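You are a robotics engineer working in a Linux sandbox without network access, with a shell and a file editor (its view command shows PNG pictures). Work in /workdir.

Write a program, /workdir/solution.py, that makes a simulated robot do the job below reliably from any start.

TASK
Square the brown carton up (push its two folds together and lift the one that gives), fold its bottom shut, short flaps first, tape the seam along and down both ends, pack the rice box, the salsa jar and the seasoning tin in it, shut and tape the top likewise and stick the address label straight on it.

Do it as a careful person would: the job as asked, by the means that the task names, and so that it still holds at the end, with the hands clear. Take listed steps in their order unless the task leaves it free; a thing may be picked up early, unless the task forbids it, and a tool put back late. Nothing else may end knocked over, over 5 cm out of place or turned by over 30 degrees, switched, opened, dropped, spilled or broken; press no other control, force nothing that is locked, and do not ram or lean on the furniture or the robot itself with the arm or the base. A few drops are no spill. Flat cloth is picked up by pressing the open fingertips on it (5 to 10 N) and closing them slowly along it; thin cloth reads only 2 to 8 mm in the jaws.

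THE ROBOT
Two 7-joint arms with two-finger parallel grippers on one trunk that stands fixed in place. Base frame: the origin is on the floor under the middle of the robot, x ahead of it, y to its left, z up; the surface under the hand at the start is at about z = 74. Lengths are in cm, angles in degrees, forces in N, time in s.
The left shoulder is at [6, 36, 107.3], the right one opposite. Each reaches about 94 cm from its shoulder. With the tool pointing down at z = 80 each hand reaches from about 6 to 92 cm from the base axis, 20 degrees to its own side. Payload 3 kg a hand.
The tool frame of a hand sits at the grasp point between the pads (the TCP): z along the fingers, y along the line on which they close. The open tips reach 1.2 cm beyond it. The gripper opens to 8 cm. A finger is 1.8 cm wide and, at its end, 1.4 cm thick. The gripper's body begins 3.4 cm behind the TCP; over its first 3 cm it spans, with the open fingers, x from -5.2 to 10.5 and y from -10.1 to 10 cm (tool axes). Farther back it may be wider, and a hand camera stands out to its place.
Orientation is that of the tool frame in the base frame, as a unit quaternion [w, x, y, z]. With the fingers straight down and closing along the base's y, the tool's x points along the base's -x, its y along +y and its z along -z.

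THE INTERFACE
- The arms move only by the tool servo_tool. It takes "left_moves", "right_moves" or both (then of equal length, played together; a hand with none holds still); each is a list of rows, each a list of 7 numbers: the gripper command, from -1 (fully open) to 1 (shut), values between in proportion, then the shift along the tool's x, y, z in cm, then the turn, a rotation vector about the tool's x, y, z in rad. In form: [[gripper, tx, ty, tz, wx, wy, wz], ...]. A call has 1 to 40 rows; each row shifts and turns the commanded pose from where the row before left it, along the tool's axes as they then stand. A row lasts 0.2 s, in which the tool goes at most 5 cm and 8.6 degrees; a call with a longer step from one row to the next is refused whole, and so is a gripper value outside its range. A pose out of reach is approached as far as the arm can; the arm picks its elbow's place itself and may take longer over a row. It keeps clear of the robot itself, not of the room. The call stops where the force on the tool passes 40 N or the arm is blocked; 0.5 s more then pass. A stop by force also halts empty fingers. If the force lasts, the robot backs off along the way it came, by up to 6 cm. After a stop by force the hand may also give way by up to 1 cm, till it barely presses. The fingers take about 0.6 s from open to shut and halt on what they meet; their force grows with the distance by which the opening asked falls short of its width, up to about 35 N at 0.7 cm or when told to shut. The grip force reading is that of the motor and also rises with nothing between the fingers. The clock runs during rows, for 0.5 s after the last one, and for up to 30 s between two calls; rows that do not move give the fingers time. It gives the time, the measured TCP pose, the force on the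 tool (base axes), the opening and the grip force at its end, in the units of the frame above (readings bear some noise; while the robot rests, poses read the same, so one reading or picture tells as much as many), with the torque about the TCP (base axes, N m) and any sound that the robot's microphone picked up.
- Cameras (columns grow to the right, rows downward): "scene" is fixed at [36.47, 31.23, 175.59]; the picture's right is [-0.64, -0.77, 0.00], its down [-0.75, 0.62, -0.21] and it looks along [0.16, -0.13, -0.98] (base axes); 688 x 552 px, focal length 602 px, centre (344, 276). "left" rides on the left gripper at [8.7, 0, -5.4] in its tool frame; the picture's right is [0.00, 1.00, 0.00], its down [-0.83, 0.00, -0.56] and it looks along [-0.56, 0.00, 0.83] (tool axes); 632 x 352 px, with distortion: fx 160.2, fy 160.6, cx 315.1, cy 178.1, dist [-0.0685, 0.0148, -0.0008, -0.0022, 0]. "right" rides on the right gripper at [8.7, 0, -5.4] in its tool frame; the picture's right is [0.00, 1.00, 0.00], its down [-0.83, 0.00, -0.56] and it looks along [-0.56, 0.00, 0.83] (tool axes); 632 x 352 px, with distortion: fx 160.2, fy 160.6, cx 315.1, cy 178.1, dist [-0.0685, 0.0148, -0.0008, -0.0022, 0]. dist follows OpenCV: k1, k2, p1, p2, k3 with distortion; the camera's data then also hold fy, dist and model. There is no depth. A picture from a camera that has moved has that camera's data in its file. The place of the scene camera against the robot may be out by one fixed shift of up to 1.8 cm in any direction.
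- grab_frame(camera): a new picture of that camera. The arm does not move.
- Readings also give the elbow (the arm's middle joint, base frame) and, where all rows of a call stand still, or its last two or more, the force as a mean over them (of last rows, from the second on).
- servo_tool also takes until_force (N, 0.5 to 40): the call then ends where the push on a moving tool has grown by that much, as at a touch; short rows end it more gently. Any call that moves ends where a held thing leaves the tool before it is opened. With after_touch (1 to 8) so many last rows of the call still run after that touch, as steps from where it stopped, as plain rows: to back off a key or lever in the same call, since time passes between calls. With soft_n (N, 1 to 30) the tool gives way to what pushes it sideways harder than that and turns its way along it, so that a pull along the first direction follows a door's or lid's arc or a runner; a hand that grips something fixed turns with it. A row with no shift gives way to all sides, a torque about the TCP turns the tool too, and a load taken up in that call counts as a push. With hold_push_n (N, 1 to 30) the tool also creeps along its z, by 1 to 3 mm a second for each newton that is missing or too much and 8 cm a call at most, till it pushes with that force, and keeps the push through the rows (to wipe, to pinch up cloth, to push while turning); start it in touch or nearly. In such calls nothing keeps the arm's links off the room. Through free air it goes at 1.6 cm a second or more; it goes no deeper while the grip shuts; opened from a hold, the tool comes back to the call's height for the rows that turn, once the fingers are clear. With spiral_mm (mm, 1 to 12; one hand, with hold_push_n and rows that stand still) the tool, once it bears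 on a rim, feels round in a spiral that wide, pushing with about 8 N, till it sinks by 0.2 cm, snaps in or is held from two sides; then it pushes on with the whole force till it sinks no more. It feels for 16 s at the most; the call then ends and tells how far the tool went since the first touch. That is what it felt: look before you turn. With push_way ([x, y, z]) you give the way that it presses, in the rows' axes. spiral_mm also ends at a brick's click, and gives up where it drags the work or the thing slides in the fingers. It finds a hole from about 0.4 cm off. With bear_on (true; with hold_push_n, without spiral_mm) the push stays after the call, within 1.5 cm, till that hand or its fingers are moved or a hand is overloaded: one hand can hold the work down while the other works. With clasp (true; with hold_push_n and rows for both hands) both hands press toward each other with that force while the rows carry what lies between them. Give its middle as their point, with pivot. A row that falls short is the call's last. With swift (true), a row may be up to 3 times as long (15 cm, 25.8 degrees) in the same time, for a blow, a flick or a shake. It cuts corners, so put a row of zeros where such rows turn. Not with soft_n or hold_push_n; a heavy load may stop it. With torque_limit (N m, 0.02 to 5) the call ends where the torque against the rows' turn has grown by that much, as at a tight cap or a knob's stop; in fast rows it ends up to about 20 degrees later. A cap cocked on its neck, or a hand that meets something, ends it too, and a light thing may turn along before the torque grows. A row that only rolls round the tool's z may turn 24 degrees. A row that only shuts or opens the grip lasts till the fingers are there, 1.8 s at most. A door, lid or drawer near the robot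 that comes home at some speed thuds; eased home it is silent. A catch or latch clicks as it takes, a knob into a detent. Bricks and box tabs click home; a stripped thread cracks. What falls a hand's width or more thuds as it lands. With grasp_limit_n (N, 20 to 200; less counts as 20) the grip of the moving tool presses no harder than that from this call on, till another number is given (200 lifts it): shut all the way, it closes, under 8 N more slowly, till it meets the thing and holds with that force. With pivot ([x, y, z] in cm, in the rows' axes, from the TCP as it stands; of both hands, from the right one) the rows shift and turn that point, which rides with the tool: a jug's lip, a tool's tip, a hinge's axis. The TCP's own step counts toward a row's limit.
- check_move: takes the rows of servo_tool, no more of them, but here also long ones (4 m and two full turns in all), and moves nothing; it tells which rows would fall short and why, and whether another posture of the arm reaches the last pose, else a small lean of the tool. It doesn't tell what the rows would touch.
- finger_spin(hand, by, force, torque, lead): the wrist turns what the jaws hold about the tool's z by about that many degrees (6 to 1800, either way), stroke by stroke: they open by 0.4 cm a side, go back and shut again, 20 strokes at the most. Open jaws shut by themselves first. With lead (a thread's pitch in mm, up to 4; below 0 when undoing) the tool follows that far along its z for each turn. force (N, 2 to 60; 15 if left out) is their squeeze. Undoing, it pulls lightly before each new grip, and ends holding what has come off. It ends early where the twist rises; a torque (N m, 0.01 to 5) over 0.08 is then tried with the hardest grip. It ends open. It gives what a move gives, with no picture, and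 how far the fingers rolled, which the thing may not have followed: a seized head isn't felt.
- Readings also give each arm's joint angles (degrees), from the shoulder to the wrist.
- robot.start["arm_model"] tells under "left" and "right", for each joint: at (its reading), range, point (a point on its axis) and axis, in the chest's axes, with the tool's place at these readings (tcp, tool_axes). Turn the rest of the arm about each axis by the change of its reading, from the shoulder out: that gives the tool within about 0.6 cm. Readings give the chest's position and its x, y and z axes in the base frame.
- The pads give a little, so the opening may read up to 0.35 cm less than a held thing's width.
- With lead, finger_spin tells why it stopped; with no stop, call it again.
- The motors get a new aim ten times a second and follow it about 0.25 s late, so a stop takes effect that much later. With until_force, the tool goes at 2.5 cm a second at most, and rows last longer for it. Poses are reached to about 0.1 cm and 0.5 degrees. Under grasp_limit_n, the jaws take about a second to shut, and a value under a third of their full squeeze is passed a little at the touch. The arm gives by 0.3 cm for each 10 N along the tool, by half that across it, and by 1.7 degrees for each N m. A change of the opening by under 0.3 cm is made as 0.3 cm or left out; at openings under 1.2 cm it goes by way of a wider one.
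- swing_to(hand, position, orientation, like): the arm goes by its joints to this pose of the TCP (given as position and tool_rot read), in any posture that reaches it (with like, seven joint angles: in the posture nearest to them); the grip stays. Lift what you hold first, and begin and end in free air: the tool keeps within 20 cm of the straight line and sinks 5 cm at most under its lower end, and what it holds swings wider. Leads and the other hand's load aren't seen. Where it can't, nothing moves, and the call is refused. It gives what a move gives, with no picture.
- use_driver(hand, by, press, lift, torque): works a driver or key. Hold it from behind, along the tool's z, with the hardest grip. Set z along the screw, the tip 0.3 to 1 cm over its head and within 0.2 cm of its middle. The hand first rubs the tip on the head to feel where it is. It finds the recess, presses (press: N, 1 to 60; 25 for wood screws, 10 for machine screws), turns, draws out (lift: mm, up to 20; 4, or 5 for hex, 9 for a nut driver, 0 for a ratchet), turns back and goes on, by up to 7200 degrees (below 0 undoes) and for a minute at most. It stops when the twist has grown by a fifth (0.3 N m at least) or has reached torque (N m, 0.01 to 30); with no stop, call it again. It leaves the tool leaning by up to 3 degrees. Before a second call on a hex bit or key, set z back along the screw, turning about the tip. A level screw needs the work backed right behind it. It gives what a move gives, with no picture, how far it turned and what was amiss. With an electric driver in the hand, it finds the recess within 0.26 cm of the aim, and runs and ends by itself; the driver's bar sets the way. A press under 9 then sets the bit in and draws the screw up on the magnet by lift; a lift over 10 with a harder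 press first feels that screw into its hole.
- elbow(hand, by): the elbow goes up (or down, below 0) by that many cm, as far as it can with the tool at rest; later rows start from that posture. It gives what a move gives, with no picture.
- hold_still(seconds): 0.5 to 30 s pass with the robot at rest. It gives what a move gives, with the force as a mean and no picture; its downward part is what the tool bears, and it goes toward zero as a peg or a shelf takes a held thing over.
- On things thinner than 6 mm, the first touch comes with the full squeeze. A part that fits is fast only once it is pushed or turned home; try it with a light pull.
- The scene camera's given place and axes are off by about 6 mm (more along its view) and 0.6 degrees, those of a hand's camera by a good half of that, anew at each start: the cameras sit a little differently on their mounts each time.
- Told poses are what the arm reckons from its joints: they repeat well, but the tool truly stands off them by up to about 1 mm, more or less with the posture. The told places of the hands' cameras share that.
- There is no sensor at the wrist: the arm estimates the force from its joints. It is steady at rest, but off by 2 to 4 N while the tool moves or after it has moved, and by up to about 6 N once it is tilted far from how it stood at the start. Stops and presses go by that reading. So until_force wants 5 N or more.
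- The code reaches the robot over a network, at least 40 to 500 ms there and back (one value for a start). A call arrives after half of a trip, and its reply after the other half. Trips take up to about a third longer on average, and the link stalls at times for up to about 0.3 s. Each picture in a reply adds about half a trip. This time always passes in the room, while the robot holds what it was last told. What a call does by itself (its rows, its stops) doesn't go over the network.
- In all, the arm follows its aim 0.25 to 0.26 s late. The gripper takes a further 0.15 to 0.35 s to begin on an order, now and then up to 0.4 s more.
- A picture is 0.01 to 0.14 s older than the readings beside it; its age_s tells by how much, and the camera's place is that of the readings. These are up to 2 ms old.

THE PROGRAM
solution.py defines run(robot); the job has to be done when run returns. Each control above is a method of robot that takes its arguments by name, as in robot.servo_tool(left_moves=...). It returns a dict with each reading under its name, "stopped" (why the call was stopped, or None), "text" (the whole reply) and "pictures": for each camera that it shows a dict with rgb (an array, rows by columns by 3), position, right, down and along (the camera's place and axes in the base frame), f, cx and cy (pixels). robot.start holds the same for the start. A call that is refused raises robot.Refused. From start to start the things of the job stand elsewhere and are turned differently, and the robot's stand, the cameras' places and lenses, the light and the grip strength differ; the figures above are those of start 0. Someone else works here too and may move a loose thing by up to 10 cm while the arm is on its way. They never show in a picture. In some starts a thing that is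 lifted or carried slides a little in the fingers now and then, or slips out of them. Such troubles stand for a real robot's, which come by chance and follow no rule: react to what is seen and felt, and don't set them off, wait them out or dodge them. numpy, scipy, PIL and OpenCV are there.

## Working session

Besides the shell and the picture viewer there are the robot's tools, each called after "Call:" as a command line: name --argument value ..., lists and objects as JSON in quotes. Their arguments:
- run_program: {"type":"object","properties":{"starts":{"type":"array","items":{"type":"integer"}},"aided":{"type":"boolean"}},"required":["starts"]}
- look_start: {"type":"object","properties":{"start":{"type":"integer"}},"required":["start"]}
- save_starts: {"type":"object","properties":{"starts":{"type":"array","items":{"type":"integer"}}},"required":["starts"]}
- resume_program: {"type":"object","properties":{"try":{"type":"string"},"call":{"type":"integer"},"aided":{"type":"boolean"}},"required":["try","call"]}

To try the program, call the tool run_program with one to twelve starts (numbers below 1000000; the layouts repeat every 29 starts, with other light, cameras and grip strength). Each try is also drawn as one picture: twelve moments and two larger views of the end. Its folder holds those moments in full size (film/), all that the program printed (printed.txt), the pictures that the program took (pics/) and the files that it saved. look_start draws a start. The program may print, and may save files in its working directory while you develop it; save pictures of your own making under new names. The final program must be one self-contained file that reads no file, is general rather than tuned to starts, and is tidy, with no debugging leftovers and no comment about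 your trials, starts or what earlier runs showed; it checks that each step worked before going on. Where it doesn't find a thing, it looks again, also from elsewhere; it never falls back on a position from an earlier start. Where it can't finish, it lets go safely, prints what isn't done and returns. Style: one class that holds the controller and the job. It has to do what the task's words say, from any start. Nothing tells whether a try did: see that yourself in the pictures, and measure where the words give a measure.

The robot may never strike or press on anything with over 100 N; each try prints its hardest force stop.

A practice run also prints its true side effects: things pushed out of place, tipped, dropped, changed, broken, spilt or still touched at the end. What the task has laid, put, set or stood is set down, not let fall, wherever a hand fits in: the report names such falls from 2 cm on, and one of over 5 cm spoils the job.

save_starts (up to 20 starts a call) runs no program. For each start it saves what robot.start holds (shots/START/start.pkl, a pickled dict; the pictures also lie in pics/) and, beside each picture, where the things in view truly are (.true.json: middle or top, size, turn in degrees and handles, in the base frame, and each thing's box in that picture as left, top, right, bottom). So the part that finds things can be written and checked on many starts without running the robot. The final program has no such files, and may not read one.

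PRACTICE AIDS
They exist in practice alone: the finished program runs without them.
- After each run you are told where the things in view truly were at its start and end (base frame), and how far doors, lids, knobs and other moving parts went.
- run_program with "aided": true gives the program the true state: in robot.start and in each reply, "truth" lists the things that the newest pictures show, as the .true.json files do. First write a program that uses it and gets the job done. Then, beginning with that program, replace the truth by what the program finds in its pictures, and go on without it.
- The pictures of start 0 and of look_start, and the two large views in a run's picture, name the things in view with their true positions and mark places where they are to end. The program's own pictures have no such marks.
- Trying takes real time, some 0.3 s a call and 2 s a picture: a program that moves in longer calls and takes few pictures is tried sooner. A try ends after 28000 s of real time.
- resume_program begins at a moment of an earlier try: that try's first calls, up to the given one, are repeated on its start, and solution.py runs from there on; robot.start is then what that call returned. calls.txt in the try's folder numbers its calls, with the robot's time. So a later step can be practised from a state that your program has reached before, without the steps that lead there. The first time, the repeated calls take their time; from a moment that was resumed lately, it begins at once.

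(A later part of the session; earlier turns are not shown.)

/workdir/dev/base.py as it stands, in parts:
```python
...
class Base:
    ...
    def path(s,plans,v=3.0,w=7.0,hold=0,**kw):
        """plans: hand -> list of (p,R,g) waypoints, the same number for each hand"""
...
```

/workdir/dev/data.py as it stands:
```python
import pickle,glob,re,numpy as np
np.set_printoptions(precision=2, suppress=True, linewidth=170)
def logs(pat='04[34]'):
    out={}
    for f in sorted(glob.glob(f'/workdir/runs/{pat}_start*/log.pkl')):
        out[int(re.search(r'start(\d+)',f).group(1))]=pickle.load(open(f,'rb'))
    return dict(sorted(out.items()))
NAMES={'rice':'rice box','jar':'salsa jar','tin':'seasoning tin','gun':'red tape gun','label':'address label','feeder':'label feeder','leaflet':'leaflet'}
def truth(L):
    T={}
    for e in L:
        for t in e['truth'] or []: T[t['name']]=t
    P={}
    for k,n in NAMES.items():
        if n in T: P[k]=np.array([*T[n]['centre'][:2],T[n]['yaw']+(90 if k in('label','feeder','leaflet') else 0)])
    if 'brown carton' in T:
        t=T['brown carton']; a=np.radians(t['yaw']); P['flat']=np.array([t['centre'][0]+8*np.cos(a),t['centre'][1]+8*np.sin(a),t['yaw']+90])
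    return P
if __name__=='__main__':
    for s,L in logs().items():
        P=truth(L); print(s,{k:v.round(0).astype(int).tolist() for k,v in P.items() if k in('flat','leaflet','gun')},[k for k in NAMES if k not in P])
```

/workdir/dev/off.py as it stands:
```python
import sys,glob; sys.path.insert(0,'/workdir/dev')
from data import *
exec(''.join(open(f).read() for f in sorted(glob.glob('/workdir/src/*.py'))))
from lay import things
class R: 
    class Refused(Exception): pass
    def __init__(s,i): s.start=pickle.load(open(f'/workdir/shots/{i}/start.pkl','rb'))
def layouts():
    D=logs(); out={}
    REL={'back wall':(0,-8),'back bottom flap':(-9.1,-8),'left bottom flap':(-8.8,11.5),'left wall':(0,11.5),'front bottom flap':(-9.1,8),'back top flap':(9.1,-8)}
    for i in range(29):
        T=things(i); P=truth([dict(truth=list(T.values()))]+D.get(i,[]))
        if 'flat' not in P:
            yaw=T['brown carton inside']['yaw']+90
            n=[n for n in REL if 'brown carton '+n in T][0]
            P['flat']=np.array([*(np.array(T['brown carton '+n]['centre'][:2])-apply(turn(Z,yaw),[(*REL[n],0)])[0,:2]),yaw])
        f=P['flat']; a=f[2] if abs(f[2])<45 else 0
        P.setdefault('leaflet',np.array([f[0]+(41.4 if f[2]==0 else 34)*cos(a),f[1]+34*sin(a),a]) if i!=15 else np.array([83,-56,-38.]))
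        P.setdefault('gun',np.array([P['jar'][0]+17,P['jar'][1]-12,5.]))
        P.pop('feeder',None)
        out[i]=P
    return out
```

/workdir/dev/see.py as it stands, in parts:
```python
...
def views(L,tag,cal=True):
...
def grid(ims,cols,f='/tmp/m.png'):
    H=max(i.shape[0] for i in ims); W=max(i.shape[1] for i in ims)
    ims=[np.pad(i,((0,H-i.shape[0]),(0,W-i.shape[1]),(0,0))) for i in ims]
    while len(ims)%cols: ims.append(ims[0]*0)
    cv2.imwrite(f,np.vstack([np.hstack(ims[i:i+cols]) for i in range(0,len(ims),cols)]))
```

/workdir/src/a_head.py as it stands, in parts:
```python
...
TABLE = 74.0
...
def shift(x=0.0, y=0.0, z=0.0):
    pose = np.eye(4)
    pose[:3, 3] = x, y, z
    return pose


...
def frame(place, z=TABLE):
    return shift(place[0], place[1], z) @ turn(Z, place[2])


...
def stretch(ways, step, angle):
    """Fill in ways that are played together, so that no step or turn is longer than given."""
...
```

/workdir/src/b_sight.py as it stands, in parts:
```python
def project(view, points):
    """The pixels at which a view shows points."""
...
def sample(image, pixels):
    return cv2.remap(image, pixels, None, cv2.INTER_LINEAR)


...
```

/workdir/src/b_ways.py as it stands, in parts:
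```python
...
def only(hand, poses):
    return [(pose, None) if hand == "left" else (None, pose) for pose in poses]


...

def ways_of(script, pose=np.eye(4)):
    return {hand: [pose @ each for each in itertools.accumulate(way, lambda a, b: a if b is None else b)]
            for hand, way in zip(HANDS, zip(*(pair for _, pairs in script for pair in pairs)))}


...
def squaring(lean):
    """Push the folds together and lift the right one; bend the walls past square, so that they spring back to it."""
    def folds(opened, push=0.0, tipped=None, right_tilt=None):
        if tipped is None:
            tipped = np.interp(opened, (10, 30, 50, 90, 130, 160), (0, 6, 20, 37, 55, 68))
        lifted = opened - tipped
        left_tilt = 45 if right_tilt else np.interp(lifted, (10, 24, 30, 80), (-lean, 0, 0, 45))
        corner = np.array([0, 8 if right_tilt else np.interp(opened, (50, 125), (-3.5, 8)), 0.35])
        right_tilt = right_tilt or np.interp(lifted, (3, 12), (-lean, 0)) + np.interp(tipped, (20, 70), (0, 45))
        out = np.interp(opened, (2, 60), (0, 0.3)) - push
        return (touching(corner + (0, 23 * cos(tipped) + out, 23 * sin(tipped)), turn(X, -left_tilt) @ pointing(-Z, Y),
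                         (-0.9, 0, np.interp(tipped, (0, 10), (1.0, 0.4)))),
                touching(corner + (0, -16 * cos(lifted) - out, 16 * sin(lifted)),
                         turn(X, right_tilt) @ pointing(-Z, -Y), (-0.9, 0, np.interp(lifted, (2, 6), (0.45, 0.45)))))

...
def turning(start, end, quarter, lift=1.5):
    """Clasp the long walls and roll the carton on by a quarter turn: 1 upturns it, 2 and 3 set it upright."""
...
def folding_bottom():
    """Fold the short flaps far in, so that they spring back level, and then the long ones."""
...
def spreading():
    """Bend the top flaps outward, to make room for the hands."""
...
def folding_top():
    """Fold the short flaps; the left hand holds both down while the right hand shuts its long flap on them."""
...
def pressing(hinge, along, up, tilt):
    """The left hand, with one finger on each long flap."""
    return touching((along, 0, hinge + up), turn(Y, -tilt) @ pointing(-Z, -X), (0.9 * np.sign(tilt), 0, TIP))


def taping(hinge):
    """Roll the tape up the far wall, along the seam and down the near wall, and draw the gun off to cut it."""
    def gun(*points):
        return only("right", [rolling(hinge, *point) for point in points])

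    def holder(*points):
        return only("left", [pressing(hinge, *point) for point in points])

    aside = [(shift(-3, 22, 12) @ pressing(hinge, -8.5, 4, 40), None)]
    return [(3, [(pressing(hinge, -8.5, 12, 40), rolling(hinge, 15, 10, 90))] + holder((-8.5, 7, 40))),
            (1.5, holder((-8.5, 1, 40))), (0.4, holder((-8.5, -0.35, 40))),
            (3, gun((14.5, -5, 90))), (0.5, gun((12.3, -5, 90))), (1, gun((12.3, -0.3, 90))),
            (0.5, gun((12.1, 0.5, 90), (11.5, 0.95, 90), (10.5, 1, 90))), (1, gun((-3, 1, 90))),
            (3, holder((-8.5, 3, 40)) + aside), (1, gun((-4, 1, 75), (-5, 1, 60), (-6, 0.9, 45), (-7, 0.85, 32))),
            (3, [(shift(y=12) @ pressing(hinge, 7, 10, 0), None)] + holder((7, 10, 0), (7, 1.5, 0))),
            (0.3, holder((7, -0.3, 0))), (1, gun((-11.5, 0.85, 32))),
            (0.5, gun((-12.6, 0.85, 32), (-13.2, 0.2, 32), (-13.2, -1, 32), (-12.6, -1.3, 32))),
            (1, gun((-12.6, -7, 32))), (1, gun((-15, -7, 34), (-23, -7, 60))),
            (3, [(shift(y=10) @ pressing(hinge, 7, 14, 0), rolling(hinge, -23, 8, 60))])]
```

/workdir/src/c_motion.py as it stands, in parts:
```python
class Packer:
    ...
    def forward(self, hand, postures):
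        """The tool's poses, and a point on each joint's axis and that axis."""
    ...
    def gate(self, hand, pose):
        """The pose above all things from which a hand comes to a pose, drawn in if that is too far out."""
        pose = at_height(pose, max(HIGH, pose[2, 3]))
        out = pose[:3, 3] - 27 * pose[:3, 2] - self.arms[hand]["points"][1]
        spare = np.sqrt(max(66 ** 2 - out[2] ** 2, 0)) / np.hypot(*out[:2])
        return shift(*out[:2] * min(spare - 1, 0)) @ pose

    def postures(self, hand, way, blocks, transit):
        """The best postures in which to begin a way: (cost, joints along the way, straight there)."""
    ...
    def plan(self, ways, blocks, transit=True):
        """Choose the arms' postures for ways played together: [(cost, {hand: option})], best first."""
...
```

View /tmp/lay.png

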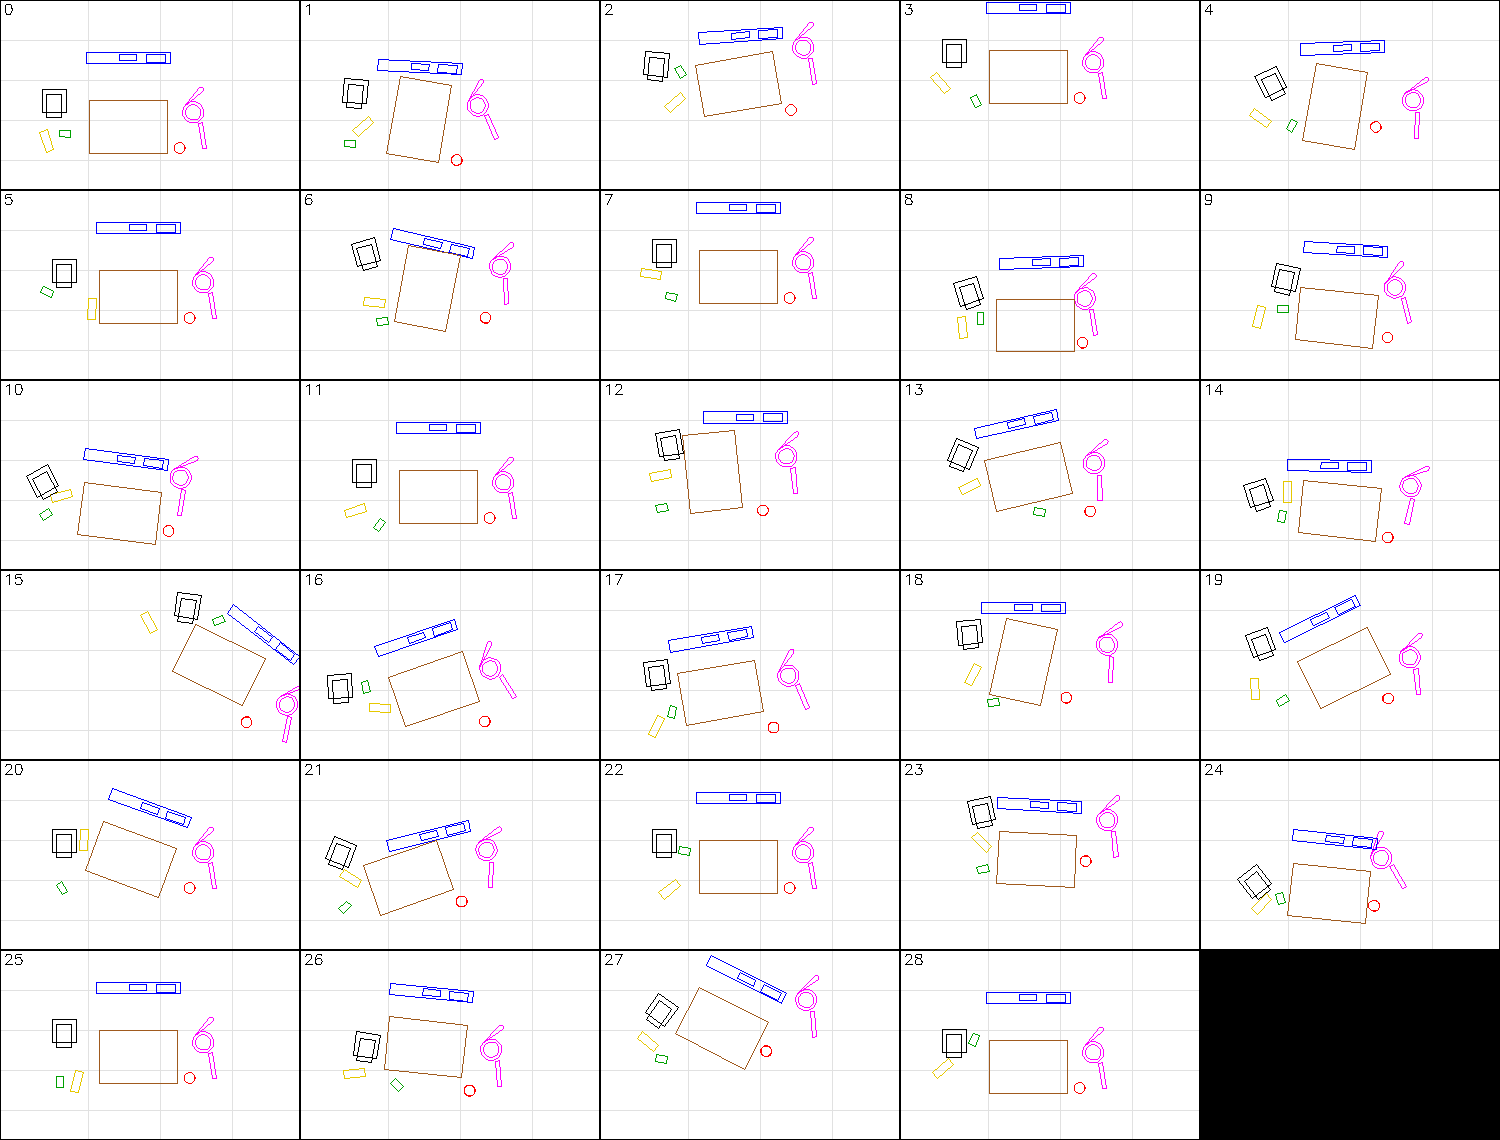

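```bash
cd /workdir; cat > dev/diag.py <<'EOF'
import sys; sys.path.insert(0,'/workdir/dev')
from off import *
class P(Packer):
    def prepare(s): pass
s=P(R(0)); z=np.zeros(3)
def diag(script,p,tag='',blocks=[]):
    ways=ways_of(script,frame(p))
    full=stretch({h:[s.gate(h,w[0]),*w] for h,w in ways.items()},6,14)
    out=[]
    for h,way in full.items():
        opts=s.postures(h,way,blocks,False)
        if not opts: out.append(f'{h[0]} no seeds'); continue
        c,tr,_=opts[0]
        T=s.forward(h,tr)[0]; miss=np.linalg.norm(T[:,:3,3]-way[:,:3,3],axis=1)+np.abs(T[:,:3,:3]-way[:,:3,:3]).max((1,2))*50
        lo,hi=s.arms[h]['range']; m=np.minimum(tr-lo,hi-tr); m[:,3]=np.minimum(tr[:,3]-26,180-tr[:,3])
        i=np.argmax(miss) if miss.max()>0.5 else np.argmin(m.min(1))
        loc=np.linalg.inv(frame(p))@way[i]
        out.append(f'{h[0]} c={c:.1f} i={i}/{len(way)} miss={miss.max():.1f} at {loc[:3,3].round(0)} j{np.argmin(m[i])+1} m={m[i].min():.0f} q={tr[i].round(0).astype(int)}')
    print(tag,p,f'{s.plan(ways,blocks,False)[0][0]:.1f}',*out,sep='\n   ' )
if __name__=='__main__':
    print(s.arms['left']['range'],s.arms['right']['range'])
    for p in[(46,12,0),(64,12,0)]:
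        diag(folding_bottom(),p,'fb'); diag(taping(UPTURNED),p,'tb'); diag(taping(UPRIGHT),p,'tt'); diag(spreading(),p,'sp'); diag(folding_top(),p,'ft')
EOF
time python dev/diag.py
```

```text
[[-164.  -99. -164.    6. -164.  -33. -209.]
 [ 164.   99.  164.  174.  164.  179.  119.]] [[-164.  -99. -164.    6. -164.  -33. -209.]
 [ 164.   99.  164.  174.  164.  179.  119.]]
fb
   (46, 12, 0)
   0.6
   l c=0.0 i=31/37 miss=0.0 at [ 0.  5. 19.] j4 m=30 q=[  -4   -7   27  150   40   35 -100]
   r c=0.1 i=20/37 miss=0.0 at [-14. -14.  31.] j4 m=39 q=[ -2 -31  51 141  27  63 -59]
tb
   (46, 12, 0)
   36.3
   l c=34.6 i=29/51 miss=8.5 at [-12.  22.  36.] j2 m=0 q=[-136   99  142  174  -66   71   46]
   r c=1.7 i=47/51 miss=0.0 at [-29.   0.  29.] j5 m=6 q=[ 78 -11  -7 160 158  60 -20]
tt
   (46, 12, 0)
   59.8
   l c=54.6 i=24/52 miss=24.9 at [-12.  22.  28.] j1 m=0 q=[ 164   99 -115  174   80   60  -26]
   r c=1.9 i=48/52 miss=0.0 at [-29.   0.  21.] j5 m=5 q=[ 68   4   2 160 159  75 -24]
sp
   (46, 12, 0)
   0.9
   l c=0.0 i=26/30 miss=0.0 at [ 0. 12. 16.] j4 m=27 q=[ -15   -4   29  153   42   33 -112]
   r c=0.0 i=17/30 miss=0.0 at [-14. -14.  23.] j4 m=36 q=[-49  49 105 144 -54  66   2]
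ft
   (46, 12, 0)
   0.8
   l c=0.0 i=36/49 miss=0.1 at [ 0. 14. 18.] j4 m=26 q=[-95  35  96 154 -29  32 -63]
   r c=0.1 i=20/49 miss=0.0 at [-14. -14.  23.] j4 m=33 q=[ -3 -21  56 147  24  48 -55]
fb
   (64, 12, 0)
   45.8
   l c=43.4 i=5/39 miss=20.4 at [19. -1. 30.] j1 m=0 q=[ 164  -66 -111   44  -59   94  -66]
   r c=0.1 i=33/39 miss=0.1 at [ 0. -5. 19.] j2 m=49 q=[-10  50  55  94 -31  45 -41]
tb
   (64, 12, 0)
   33.5
   l c=0.2 i=23/52 miss=0.0 at [-12.  22.  36.] j4 m=21 q=[ 10 -29 -11 159 -24  10  20]
   r c=33.3 i=6/52 miss=2.9 at [18.  0. 46.] j4 m=-13 q=[ 15  81  87  13   0  63 100]
tt
   (64, 12, 0)
   37.1
   l c=0.5 i=27/52 miss=0.0 at [-12.  22.  28.] j1 m=21 q=[ 143   21 -127  154   83    4  -62]
   r c=35.5 i=8/52 miss=3.9 at [18.  0. 29.] j5 m=0 q=[-139  -88  105   35  164   83   83]
sp
   (64, 12, 0)
   51.9
   l c=26.2 i=13/32 miss=3.2 at [22.  0. 12.] j4 m=10 q=[ 12  71  14  36 -14  74 -70]
   r c=0.0 i=23/32 miss=0.1 at [ 0. -6. 17.] j2 m=47 q=[-11  52  54  95 -33  43 -40]
ft
   (64, 12, 0)
   25.1
   l c=0.1 i=4/51 miss=0.1 at [15.  0. 27.] j4 m=29 q=[  5  50  25  55 -19  79 -65]
   r c=0.1 i=34/51 miss=0.1 at [ 0. -5. 12.] j2 m=48 q=[ -1  51  41  95 -22  35 -48]
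real	0m4.607s
user	0m4.693s
sys	0m0.089s
```

```bash
cd /workdir; cat > dev/t_table.py <<'EOF'
import sys; sys.path.insert(0,'/workdir/dev')
from see import *
D=logs(); ims=[]
for i in (0,2,3,7,8,12,13,15,1):
    V=views(D[i],'A'); S=3
    xs,ys=np.meshgrid(np.arange(110,5,-1/S),np.arange(80,-75,-1/S),indexing='ij')
    acc=0; w=0
    for v in V:
        px=project(v,np.dstack([xs,ys,np.full_like(xs,TABLE)])); se=sample(v['seen'],px)/((xs-v['eye'][0,3])**2+(ys-v['eye'][1,3])**2+400)**3
        acc=acc+sample(v['rgb'],px)*se[...,None]; w=w+se
    im=np.ascontiguousarray(np.uint8(np.clip((acc/(w[...,None]+1e-30))[...,::-1]*120,0,255)))
    for x in range(20,110,10): cv2.putText(im,str(x),(0,int((110-x)*S)+4),0,0.35,(0,255,255),1); cv2.line(im,(18,int((110-x)*S)),(40,int((110-x)*S)),(0,255,255))
    cv2.putText(im,str(i),(60,14),0,0.5,(0,255,0),1); ims.append(im)
grid(ims,3)
EOF
python dev/t_table.py
```

```text
(no output)
```

View /tmp/m.png

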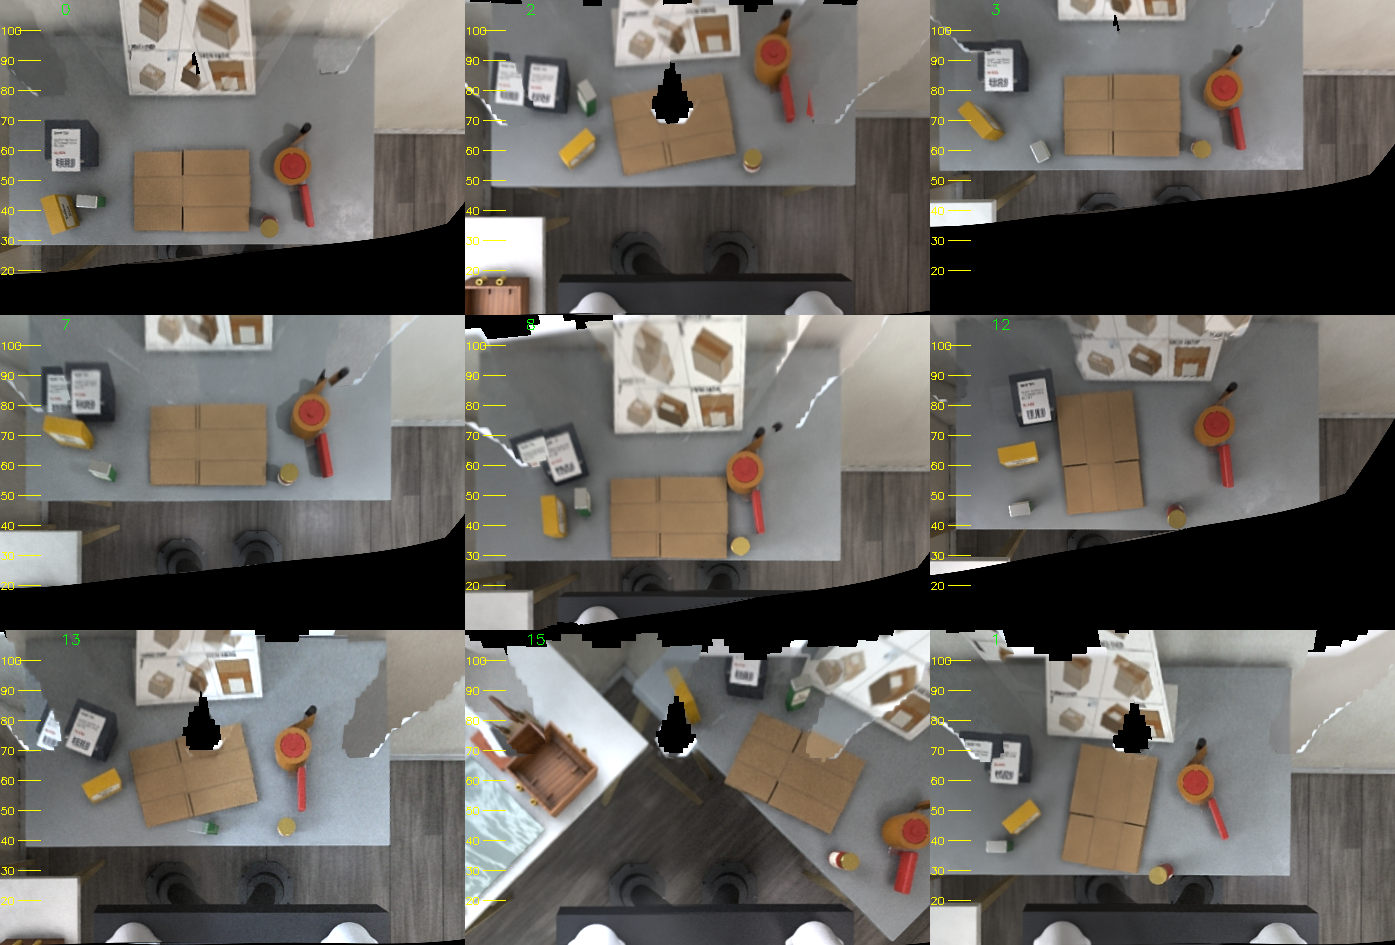

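```bash
cd /workdir; python - <<'EOF'
s=open('src/b_ways.py').read()
s=s.replace('''def ways_of(script''','''def mirrored(script):
    """The same work seen in a mirror along the seam, with the hands' parts exchanged."""
    mirror = np.diag([1.0, -1.0, 1.0, 1.0])
    return [(step, [[None if pose is None else mirror @ pose @ mirror for pose in pair[::-1]] for pair in pairs])
            for step, pairs in script]


def ways_of(script''')
s=s.replace("np.interp(lifted, (2, 6), (0.45, 0.45))","0.45")
s=s.replace("""    aside = [(shift(-3, 22, 12) @ pressing(hinge, -8.5, 4, 40), None)]
""","""    aside = only("left", [shift(y=15) @ pressing(hinge, -8.5, 6, 25), shift(y=18) @ pressing(hinge, -2, 10, 0)])
""")
open('src/b_ways.py','w').write(s)
EOF
cat > /tmp/map.py <<'EOF'
import sys; sys.path.insert(0,'/workdir/dev')
from off import *
from multiprocessing import Pool
class P(Packer):
    def prepare(s): pass
s=P(R(0)); z=np.zeros(3)
S={'sq':squaring(0),'t1':turning(z,z,1),'t2':turning(z,z,2),'t3':turning(z,z,3),'fb':folding_bottom(),'fbm':mirrored(folding_bottom()),'tb':taping(UPTURNED),'sp':spreading(),'spm':mirrored(spreading()),'ft':folding_top(),'ftm':mirrored(folding_top()),'tt':taping(UPRIGHT)}
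def job(p): return p,[s.plan(ways_of(v,frame(p)),[],False)[0][0] for v in S.values()]
print(list(S))
for p,c in Pool(2).map(job,[(x,y,a) for x,y in((40,10),(44,18),(48,12),(60,8),(63,8),(66,8),(66,16)) for a in(-40,-25,-12,0,15)]): print(p,np.minimum(np.round(c),99).astype(int))
EOF
python /tmp/map.py
```

```text
['sq', 't1', 't2', 't3', 'fb', 'fbm', 'tb', 'sp', 'spm', 'ft', 'ftm', 'tt']
(40, 10, -40) [ 0 53 45 41 26  1 73 27 36 28 57 83]
(40, 10, -25) [ 0  3 29 99  3  1 76 25 39  4 49 83]
(40, 10, -12) [ 0  0  1  1  1  1 99  2 27  2 32 92]
(40, 10, 0) [ 0  0  0  1  0  1 66  0  3  0  3 79]
(40, 10, 15) [ 2 85 41 99  1  1 37  1  3  1  7 46]
(44, 18, -40) [ 0 39 39 39 27  1 75 29 41 30 51 87]
(44, 18, -25) [ 0  3 99 99  4  2 82 25 40 25 63 89]
(44, 18, -12) [ 0  0  0  0  2  1 91  2 34  2 53 91]
(44, 18, 0) [ 0  0  0  0  1 30 58  0 32  1 36 63]
(44, 18, 15) [ 1  0  1  1  0 51 36  0 52  0 27 42]
(48, 12, -40) [ 0 99 99 42 28  0 44 31  1 29 25 54]
(48, 12, -25) [ 0  0  1  3 25  0 59 30  2 25 28 59]
(48, 12, -12) [ 0  0  0  0  2  0 46 31  1  2  3 46]
(48, 12, 0) [0 0 0 0 1 5 2 2 2 1 1 2]
(48, 12, 15) [ 0  0  1  1  0 58  2  0 59  0  2  2]
(60, 8, -40) [ 0 32 84 99 65  0 53 56  0 34  1 58]
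(60, 8, -25) [ 0  0  2  0 70 33 48 59 24 32  0 48]
(60, 8, -12) [ 0  0  1  0 64 31  1 27 29 28 49  1]
(60, 8, 0) [ 0  0  1  0 41 64  0 29 42  1 30  1]
(60, 8, 15) [ 0  0  2  0  0 64 52  3 58  0 54 46]
(63, 8, -40) [24 34 63 99 61 28 56 64  0 33  1 59]
(63, 8, -25) [ 0  1 27  1 61 29 40 68 26 34 48 40]
(63, 8, -12) [ 0  0  2  0 57 44  1 55 29 31 29  1]
(63, 8, 0) [ 0  0  2  0 42 61  2 59 35  2 32  1]
(63, 8, 15) [ 0  0  3  0 31 99 30 24 99  1 57 30]
(66, 8, -40) [30 46 75 58 73 27 58 68 24 67  4 58]
(66, 8, -25) [ 0 27 39 27 75 99 34 74 30 71 48 33]
(66, 8, -12) [ 0  0  3  0 74 99  0 64 34 65 32  0]
(66, 8, 0) [ 0  0  3  0 61 99 38 54 59 43 56 43]
(66, 8, 15) [ 0  0 28  0 29 74 99 26 67  2 65 99]
(66, 16, -40) [33 37 99 99 99 89 53 72 26 38 30 58]
(66, 16, -25) [ 0 28 43 28 66 40 43 63 32 33 91 43]
(66, 16, -12) [ 0  0  3  0 99 44 31 61 37 30 34  3]
(66, 16, 0) [ 0  0  3  0 52 99 29 32 99 25 95 71]
(66, 16, 15) [ 0  1 32  1 37 99 99 26 70  2 67 35]
```

```bash
cd /workdir; cat > /tmp/d.py <<'EOF'
import sys; sys.path.insert(0,'/workdir/dev')
from diag import *
for sc,p,t in[(folding_bottom(),(60,8,0),'fb'),(folding_bottom(),(66,8,15),'fb'),(mirrored(folding_bottom()),(63,8,-25),'fbm'),(mirrored(folding_bottom()),(48,12,15),'fbm'),(taping(UPTURNED),(48,12,-12),'tb'),(taping(UPTURNED),(44,18,0),'tb'),(taping(UPTURNED),(63,8,-25),'tb'),(taping(UPTURNED),(63,8,15),'tb'),(spreading(),(48,12,-12),'sp'),(spreading(),(60,8,0),'sp'),(folding_top(),(63,8,-12),'ft')]: diag(sc,p,t)
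EOF
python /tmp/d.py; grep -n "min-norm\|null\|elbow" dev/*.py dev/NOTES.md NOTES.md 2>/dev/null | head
```

```text
fb
   (60, 8, 0)
   41.0
   l c=22.0 i=4/39 miss=1.0 at [19. -1. 33.] j4 m=11 q=[ 24  54  -5  37   4  90 -80]
   r c=0.0 i=22/39 miss=0.1 at [-14. -14.  31.] j4 m=51 q=[-19 -12  54 129  11  58 -62]
fb
   (66, 8, 15)
   29.4
   l c=26.9 i=5/40 miss=5.2 at [19. -1. 33.] j4 m=6 q=[  7  59  34  32 -30  93 -61]
   r c=0.0 i=34/40 miss=0.1 at [ 0. -5. 19.] j2 m=54 q=[ -2  45  41  87 -10  51 -71]
fbm
   (63, 8, -25)
   28.9
   l c=0.0 i=7/40 miss=0.0 at [-18.  -1.  26.] j4 m=38 q=[  9 -12  19 142   5  49 -81]
   r c=28.2 i=5/40 miss=5.4 at [19.  1. 33.] j4 m=7 q=[ 26  56   1  33  -1  91 -48]
fbm
   (48, 12, 15)
   58.4
   l c=0.1 i=22/39 miss=0.1 at [-14.  14.  31.] j4 m=19 q=[ 73 -62 -39 161 -35  77 -14]
   r c=58.3 i=17/39 miss=33.8 at [14.  1. 23.] j1 m=0 q=[164 -79 -89  72 -80  95 -42]
tb
   (48, 12, -12)
   45.5
   l c=0.5 i=18/49 miss=0.0 at [-8.  5. 24.] j4 m=13 q=[ 83 -56 -65 167 -98  49  80]
   r c=45.1 i=45/49 miss=11.8 at [-29.   0.  29.] j5 m=0 q=[ 82  -2  -7 149 164  57 -28]
tb
   (44, 18, 0)
   58.4
   l c=34.3 i=19/49 miss=10.5 at [-8. 10. 25.] j4 m=6 q=[ 59 -81 -58 174 -86  67  67]
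   r c=24.1 i=45/49 miss=0.6 at [-29.   0.  29.] j5 m=0 q=[ 93  -3 -16 150 164  58 -23]
tb
   (63, 8, -25)
   40.5
   l c=0.1 i=42/49 miss=0.0 at [ 7.  0. 19.] j2 m=37 q=[-20  62  69  84 -59  75  29]
   r c=40.4 i=45/49 miss=8.4 at [-29.   0.  29.] j5 m=0 q=[ 38  11  23 133 164  53 -30]
tb
   (63, 8, 15)
   29.7
   l c=0.2 i=8/51 miss=0.0 at [-9.  0. 19.] j7 m=25 q=[-80 -26 113 135 -41  13  94]
   r c=29.5 i=5/51 miss=6.2 at [18.  0. 46.] j4 m=5 q=[ 3 80 89 31  3 71 99]
sp
   (48, 12, -12)
   31.4
   l c=0.0 i=26/30 miss=0.0 at [ 0. 12. 16.] j4 m=37 q=[ -31    5   42  143   29   37 -115]
   r c=0.1 i=17/30 miss=0.0 at [-14. -14.  23.] j4 m=40 q=[-44  42 102 140 -48  61  13]
sp
   (60, 8, 0)
   29.2
   l c=2.6 i=12/32 miss=0.4 at [22.  0. 14.] j4 m=3 q=[ 10  77  38  29 -38  80 -62]
   r c=0.0 i=19/32 miss=0.0 at [-14. -14.  23.] j4 m=46 q=[-56  10  93 134 -13  47 -43]
ft
   (63, 8, -12)
   30.6
   l c=0.2 i=4/51 miss=0.1 at [15.  0. 27.] j4 m=18 q=[ 13  55  24  44 -19  83 -73]
   r c=0.0 i=22/51 miss=0.1 at [-14. -14.  23.] j4 m=50 q=[-31   9  71 130 -12  48 -30]
dev/base.py:19:    known=('position','tool_rot','force','wrist_torque','grip_width','joint angles','elbow','axes','time','z of')
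```

```bash
cd /workdir; ls runs/029_start28 runs/032_start28; tail -22 runs/029_start28/calls.txt | cut -c1-200; tail -30 runs/029_start28/printed.txt | cut -c1-250; sed -n 1,30p dev/plan.py
```

```text
runs/029_start28:
calls.txt
film
film.png
l5.pkl
l5.png
l6.pkl
l6.png
pics
printed.txt
s4.pkl
s4.png
solution.py

runs/032_start28:
calls.txt
f1.pkl
f1.png
film
film.png
pics
printed.txt
solution.py
81 187.0 s servo_tool
82 189.1 s servo_tool
83 192.2 s servo_tool
84 194.4 s servo_tool
85 194.6 s grab_frame
86 196.6 s servo_tool
87 198.1 s servo_tool
88 199.5 s servo_tool
89 201.0 s servo_tool
90 202.5 s servo_tool
91 203.9 s servo_tool
92 204.1 s grab_frame
93 205.7 s servo_tool
94 207.8 s servo_tool
95 209.6 s servo_tool
96 212.1 s servo_tool
97 214.8 s swing_to
98 216.7 s servo_tool
99 216.8 s grab_frame
100 217.1 s grab_frame
101 218.7 s servo_tool
102 218.9 s grab_frame
  swing left cost 0.39 [ -7.   4. -16. 156.  81. 111.  21.] end [ -2.  34.  -8. 146.  87. 111.  -0.]
    got [ -7.   4. -15. 156.  81. 111.  21.] [ 40.5   26.22 102.98] t 214.8 []
 t=218.7 | l [40.51 20.22 88.05] F[ 2.5 -1.4 -3.4] w8.0 g0.1 | r [ 28.7    4.27 104.58] F[ 1.2  1.9 -3.3] w2.19 g31.7  
from base import *
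def rots(a,t):
    """batch of rotations by t (N) about the unit axis a"""
    K=np.array([[0,-a[2],a[1]],[a[2],0,-a[0]],[-a[1],a[0],0]])
    return np.eye(3)+np.sin(t)[:,None,None]*K+(1-np.cos(t))[:,None,None]*(K@K)
HAND=np.array([(0,y,-7.3,3.6) for y in(-7,-3.5,0,3.5,7)]+[(-3.4,0,-6.5,2.2),(8.7,0,-6.8,2.4),(5,0,-9,2.0),(0,0,-14,4.6),(0,0,-20,5.0)])
class Kin:
    def __init__(s,start,h):
        m=start['arm_model'][h]; c=np.array(start['chest position']); A=np.array(start['chest axes']).T
        s.h=h; s.q0=np.array(m['at']); s.lim=np.array(m['range']); s.pt=np.array(m['point'])@A.T+c
        s.ax=np.array([unit(A@a) for a in m['axis']]); s.tcp=A@np.array(m['tcp'])+c
        s.R0=Rot.from_matrix(A@np.array(m['tool_axes']).T).as_matrix()
    def fk(s,Q):
        N=len(Q); R=np.tile(np.eye(3),(N,1,1)); t=np.zeros((N,3)); P=[];A=[]
        for i in range(7):
            p=R@s.pt[i]+t; P.append(p); A.append(R@s.ax[i])
            R=R@rots(s.ax[i],np.radians(Q[:,i]-s.q0[i])); t=p-R@s.pt[i]
        return R@s.tcp+t,R@s.R0,np.stack(P,1),np.stack(A,1)
    def ik(s,Q,p,R,it=4):
        for k in range(it+1):
            pp,RR,P,A=s.fk(Q)
            e=np.c_[(p-pp)/100,Rot.from_matrix(R@RR.transpose(0,2,1)).as_rotvec()]
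            err=np.linalg.norm(e,axis=1)
            if k==it or err.max()<1e-3: return Q,err
            J=np.concatenate([np.cross(A,pp[:,None]-P)/100,A],2)
            dq=(J@np.linalg.solve(J.transpose(0,2,1)@J+1e-4*np.eye(6),e[...,None]))[...,0]
            dq*=np.minimum(1,0.4/(np.abs(dq).max(1)+1e-9))[:,None]
            Q=np.clip(Q+np.degrees(dq),s.lim[:,0],s.lim[:,1])
    def seeds(s,p,R,n=120):
        rng=np.random.default_rng(0); lo,hi=s.lim.T
```

```bash
cd /workdir; for r in 028 030 031; do echo == $r; cat runs/${r}_start28/printed.txt | cut -c1-230 | tail -14; tail -12 runs/${r}_start28/calls.txt | tr '\n' ';'; done; tail -25 runs/031_start28/solution.py; sed -n 30,80p dev/plan.py
```

```text
== 028
      T [-0.3, 0.72, -0.19] w 2.22 [('red tape gun', [37.5, 5.5, 99.7], 6.0, 89)]
60 t201 L [7.1 0.3 8.7] R [-12.4   0.    5.7] baB90 frB90 leB90 leW88 riB90 ([54.8, 16.2, 87.1], -171.0, 90)  
      T [-0.35, 0.56, 0.06] w 2.22 [('red tape gun', [38.7, 5.7, 100.1], 6.0, 89)]
66 t202 L [7.1 0.2 8.1] R [-14.4   0.9  12.4] baB90 frB90 leB90 leW88 riB90 ([55.1, 16.2, 87.1], -170.0, 90)  
      T [-0.29, 0.56, 0.13] w 2.26 [('red tape gun', [39.9, 6.0, 100.6], 3.0, 88)]
72 t204 L [7.6 0.  9.8] R [-15.2  -0.3  17.5] baB90 frB90 leB90 leW88 riB90 ([55.6, 16.2, 87.1], -169.0, 90)  
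      T [-0.5, 0.55, 0.08] w 2.26 [('red tape gun', [41.1, 6.1, 100.8], -1.0, 88)]
back t206 L [ 5.9  0.2 10.9] R [-1.5  2.8  0.8] baB90 frB90 leB90 leW88 riB90 ([55.6, 16.2, 87.1], -169.0, 90)  
      T [-0.17, 0.07, 0.3] w 2.21 [('red tape gun', [40.5, 5.8, 100.4], 0.0, 88)]
back t208 L [ 4.4  0.3 11.4] R [ 2.4  1.4 -2.3] baB90 frB90 leB90 leW88 riB90 ([55.6, 16.2, 87.1], -169.0, 90)  
      T [-0.24, 0.01, 0.4] w 2.19 [('red tape gun', [36.7, 5.2, 101.3], 0.0, 88)]
up t210 L [ 0.8 -0.7  0.1] R [ 1.4  1.9 -2.3] baB90 frB90 leB90 leW88 riB90 ([55.5, 16.2, 87.1], -169.0, 90)  
  swing left cost 0.96 [-71.  38.  53. 163.  88.  70.  -6.] end [-71.  38.  53. 163.  88.  70.  -6.]
    got [-16.  20.  35. 117.  10.  62.  30.] [55.27 15.02 93.26] t 211.3 ['stops so far: 1, the hardest at 40 N', 'stopped (left hand): the force on the tool passed its limit at 40 N (the readings are from after the stop); the com
87 198.1 s servo_tool;88 199.5 s servo_tool;89 201.0 s servo_tool;90 202.5 s servo_tool;91 203.9 s servo_tool;92 204.1 s grab_frame;93 205.7 s servo_tool;94 207.8 s servo_tool;95 209.6 s servo_tool;96 211.3 s swing_to;97 211.5 s grab_frame;98 211.8 s grab_frame;== 030
  File "solution.py", line 11, in run
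    b.swing('left',[(p+Z*12,R),(p,R)]); b.go('left',p); b.snap('left','near')
    ~~~~~~~^^^^^^^^^^^^^^^^^^^^^^^^^^^
  File "/workdir/dev/plan.py", line 81, in swing
    b.note(b.r.swing_to(hand=h,position=list(map(float,ws[0][0])),orientation=quat(ws[0][1]),like=list(map(float,q))))
           ~~~~~~~~~~~~^^^^^^^^^^^^^^^^^^^^^^^^^^^^^^^^^^^^^^^^^^^^^^^^^^^^^^^^^^^^^^^^^^^^^^^^^^^^^^^^^^^^^^^^^^^^^^
           ~~~~~~~~~~~~^^
Refused: it found no way there; nothing moved
101 218.3 s servo_tool;102 218.4 s grab_frame;103 219.6 s servo_tool;104 219.8 s grab_frame;105 221.0 s servo_tool;106 221.1 s grab_frame;107 222.3 s servo_tool;108 222.5 s grab_frame;109 223.6 s servo_tool;110 223.8 s grab_frame;111 226.9 s servo_tool;112 228.9 s servo_tool;== 031
  !! short left [73.34 20.01 88.31] [73.18 20.18 90.13] [-19.1, 96.5, 61.3, 27.9, 22.2, 112.4, 72.1] ['left hand out of reach, approached as far as the arm can: row 6 (row 6: joint 2 at its end (1 is at the shoulder); short by 1.8
98 216.7 s servo_tool;99 216.8 s grab_frame;100 217.1 s grab_frame;101 218.7 s servo_tool;102 218.9 s grab_frame;103 222.0 s servo_tool;104 223.7 s servo_tool;105 223.8 s grab_frame;106 228.3 s servo_tool;107 232.2 s servo_tool;108 234.2 s servo_tool;109 234.4 s grab_frame;import sys; sys.path.insert(0,'/workdir/dev')
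from ex import *
from plan import *
def run(robot):
    b=Base(robot); b.g={'left':-1.0,'right':1.0}; b.fatal=False
    b.go('right',b.pos('right')+V(0,-25,8))
    p,R=b.lookat('left',V(45,6,87),V(0.55,-0.75,-0.25),20,xhint=-Z)
    b.go('left',p,R); b.snap('left','near')
    b.go('left',p+Z*22)
    p,R=b.lookat('left',V(68,10,87),V(-0.4,-0.75,-0.45),20,xhint=-Z)
    b.go('left',p+Z*18,R); b.go('left',p); b.snap('left','far')
        rng=np.random.default_rng(0); lo,hi=s.lim.T
        Q=rng.uniform(lo*0.8,hi*0.9,(n,7)); Q[:,1]=rng.uniform(-60,70,n); Q[:,3]=rng.uniform(40,160,n); Q[:,0]=rng.uniform(-100,100,n); Q[:,2]=rng.uniform(-100,100,n)
        Q,err=s.ik(Q,p,R,30); return Q[err<3e-3]
    def balls(s,Q):
        p,R,P,A=s.fk(Q); out=[]
        for a,b,r,ks in((1,2,7,(0.5,0.75,1)),(3,4,6.5,(0,0.2,0.4,0.6,0.8,1))):
            out+=[np.c_[P[:,a]+(P[:,b]-P[:,a])*k,np.full(len(Q),r)] for k in ks]
        out+=[np.c_[p+R@b[:3],np.full(len(Q),b[3])] for b in HAND]
        return np.stack(out,1)
    def follow(s,Q,poses):
        out=[];bad=np.zeros(len(Q))
        for p,R in poses:
            Q,err=s.ik(Q,p,R); bad=np.maximum(bad,err); out.append(Q)
        return np.stack(out,1),bad
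    def cost(s,T,others=None):
        N,M,_=T.shape; Q=T.reshape(-1,7)
        m=np.minimum(Q-s.lim[:,0],s.lim[:,1]-Q); m[:,3]=np.minimum(Q[:,3]-22,176-Q[:,3])
        c=(np.maximum(0,1-m/25)**2).sum(1)*3
        B=s.balls(Q); side=1 if s.h=='left' else -1
        c+=np.maximum(0,1-(B[:,:9,2]-B[:,:9,3]-74).min(1)/12)**2*6
        c+=np.maximum(0,(40-side*B[:,3,1])/30)**2*0.5+np.maximum(0,(130-B[:,3,2])/25)**2*0.5
        if others is not None:
            d=np.linalg.norm(B[:,:,None,:3]-others[None,None,:,:3],axis=-1)-B[:,:,None,3]-others[None,None,:,3]
            c+=np.maximum(0,1-d.min((1,2))/10)**2*6
        return c.reshape(N,M).max(1)
    def best(s,poses,others=None,near=None):
        Q=s.seeds(*poses[0])
        if not len(Q): return None,99,None
        T,bad=s.follow(Q,poses); c=s.cost(T,others)+np.where(bad>5e-3,20+bad*100,0)
        if near is not None: c=c+np.abs(Q-near).max(1)/300
        i=np.argmin(c); return Q[i],c[i],T[i]
def dense(ws,v=5,w=12):
    out=[ws[0][:2]]
    for wp in ws[1:]:
        p0,R0=out[-1]; p=p0 if wp[0] is None else wp[0]; R=R0 if len(wp)<2 or wp[1] is None else wp[1]
        rv=Rot.from_matrix(R0.T@R).as_rotvec(); n=int(max(1,np.ceil(np.linalg.norm(p-p0)/v),np.ceil(np.degrees(np.linalg.norm(rv))/w)))
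        out+=[(p0+(p-p0)*k/n,R0@Rot.from_rotvec(rv*k/n).as_matrix()) for k in range(1,n+1)]
    return out
def quat(R):
    x,y,z,w=Rot.from_matrix(R).as_quat(); return [float(w),float(x),float(y),float(z)]
def kin(b,h):
    if not hasattr(b,'K'):
        st=b.r.start if 'arm_model' in b.r.start else pickle.load(open('/workdir/shots/28/start.pkl','rb'))
        b.K={k:Kin(st,k) for k in('left','right')}
    return b.K[h]
def joints(b,h): return np.array(b.last[h+'_joint angles'])
def swing(b,h,ws):
    """go by joints to ws[0] in the posture that suits the whole path ws"""
    o='left' if h=='right' else 'right'
    q,c,T=kin(b,h).best(dense(ws),near=joints(b,h))
    print('  swing',h,'cost %.2f'%c,q.round(0),'end',T[-1].round(0))
```

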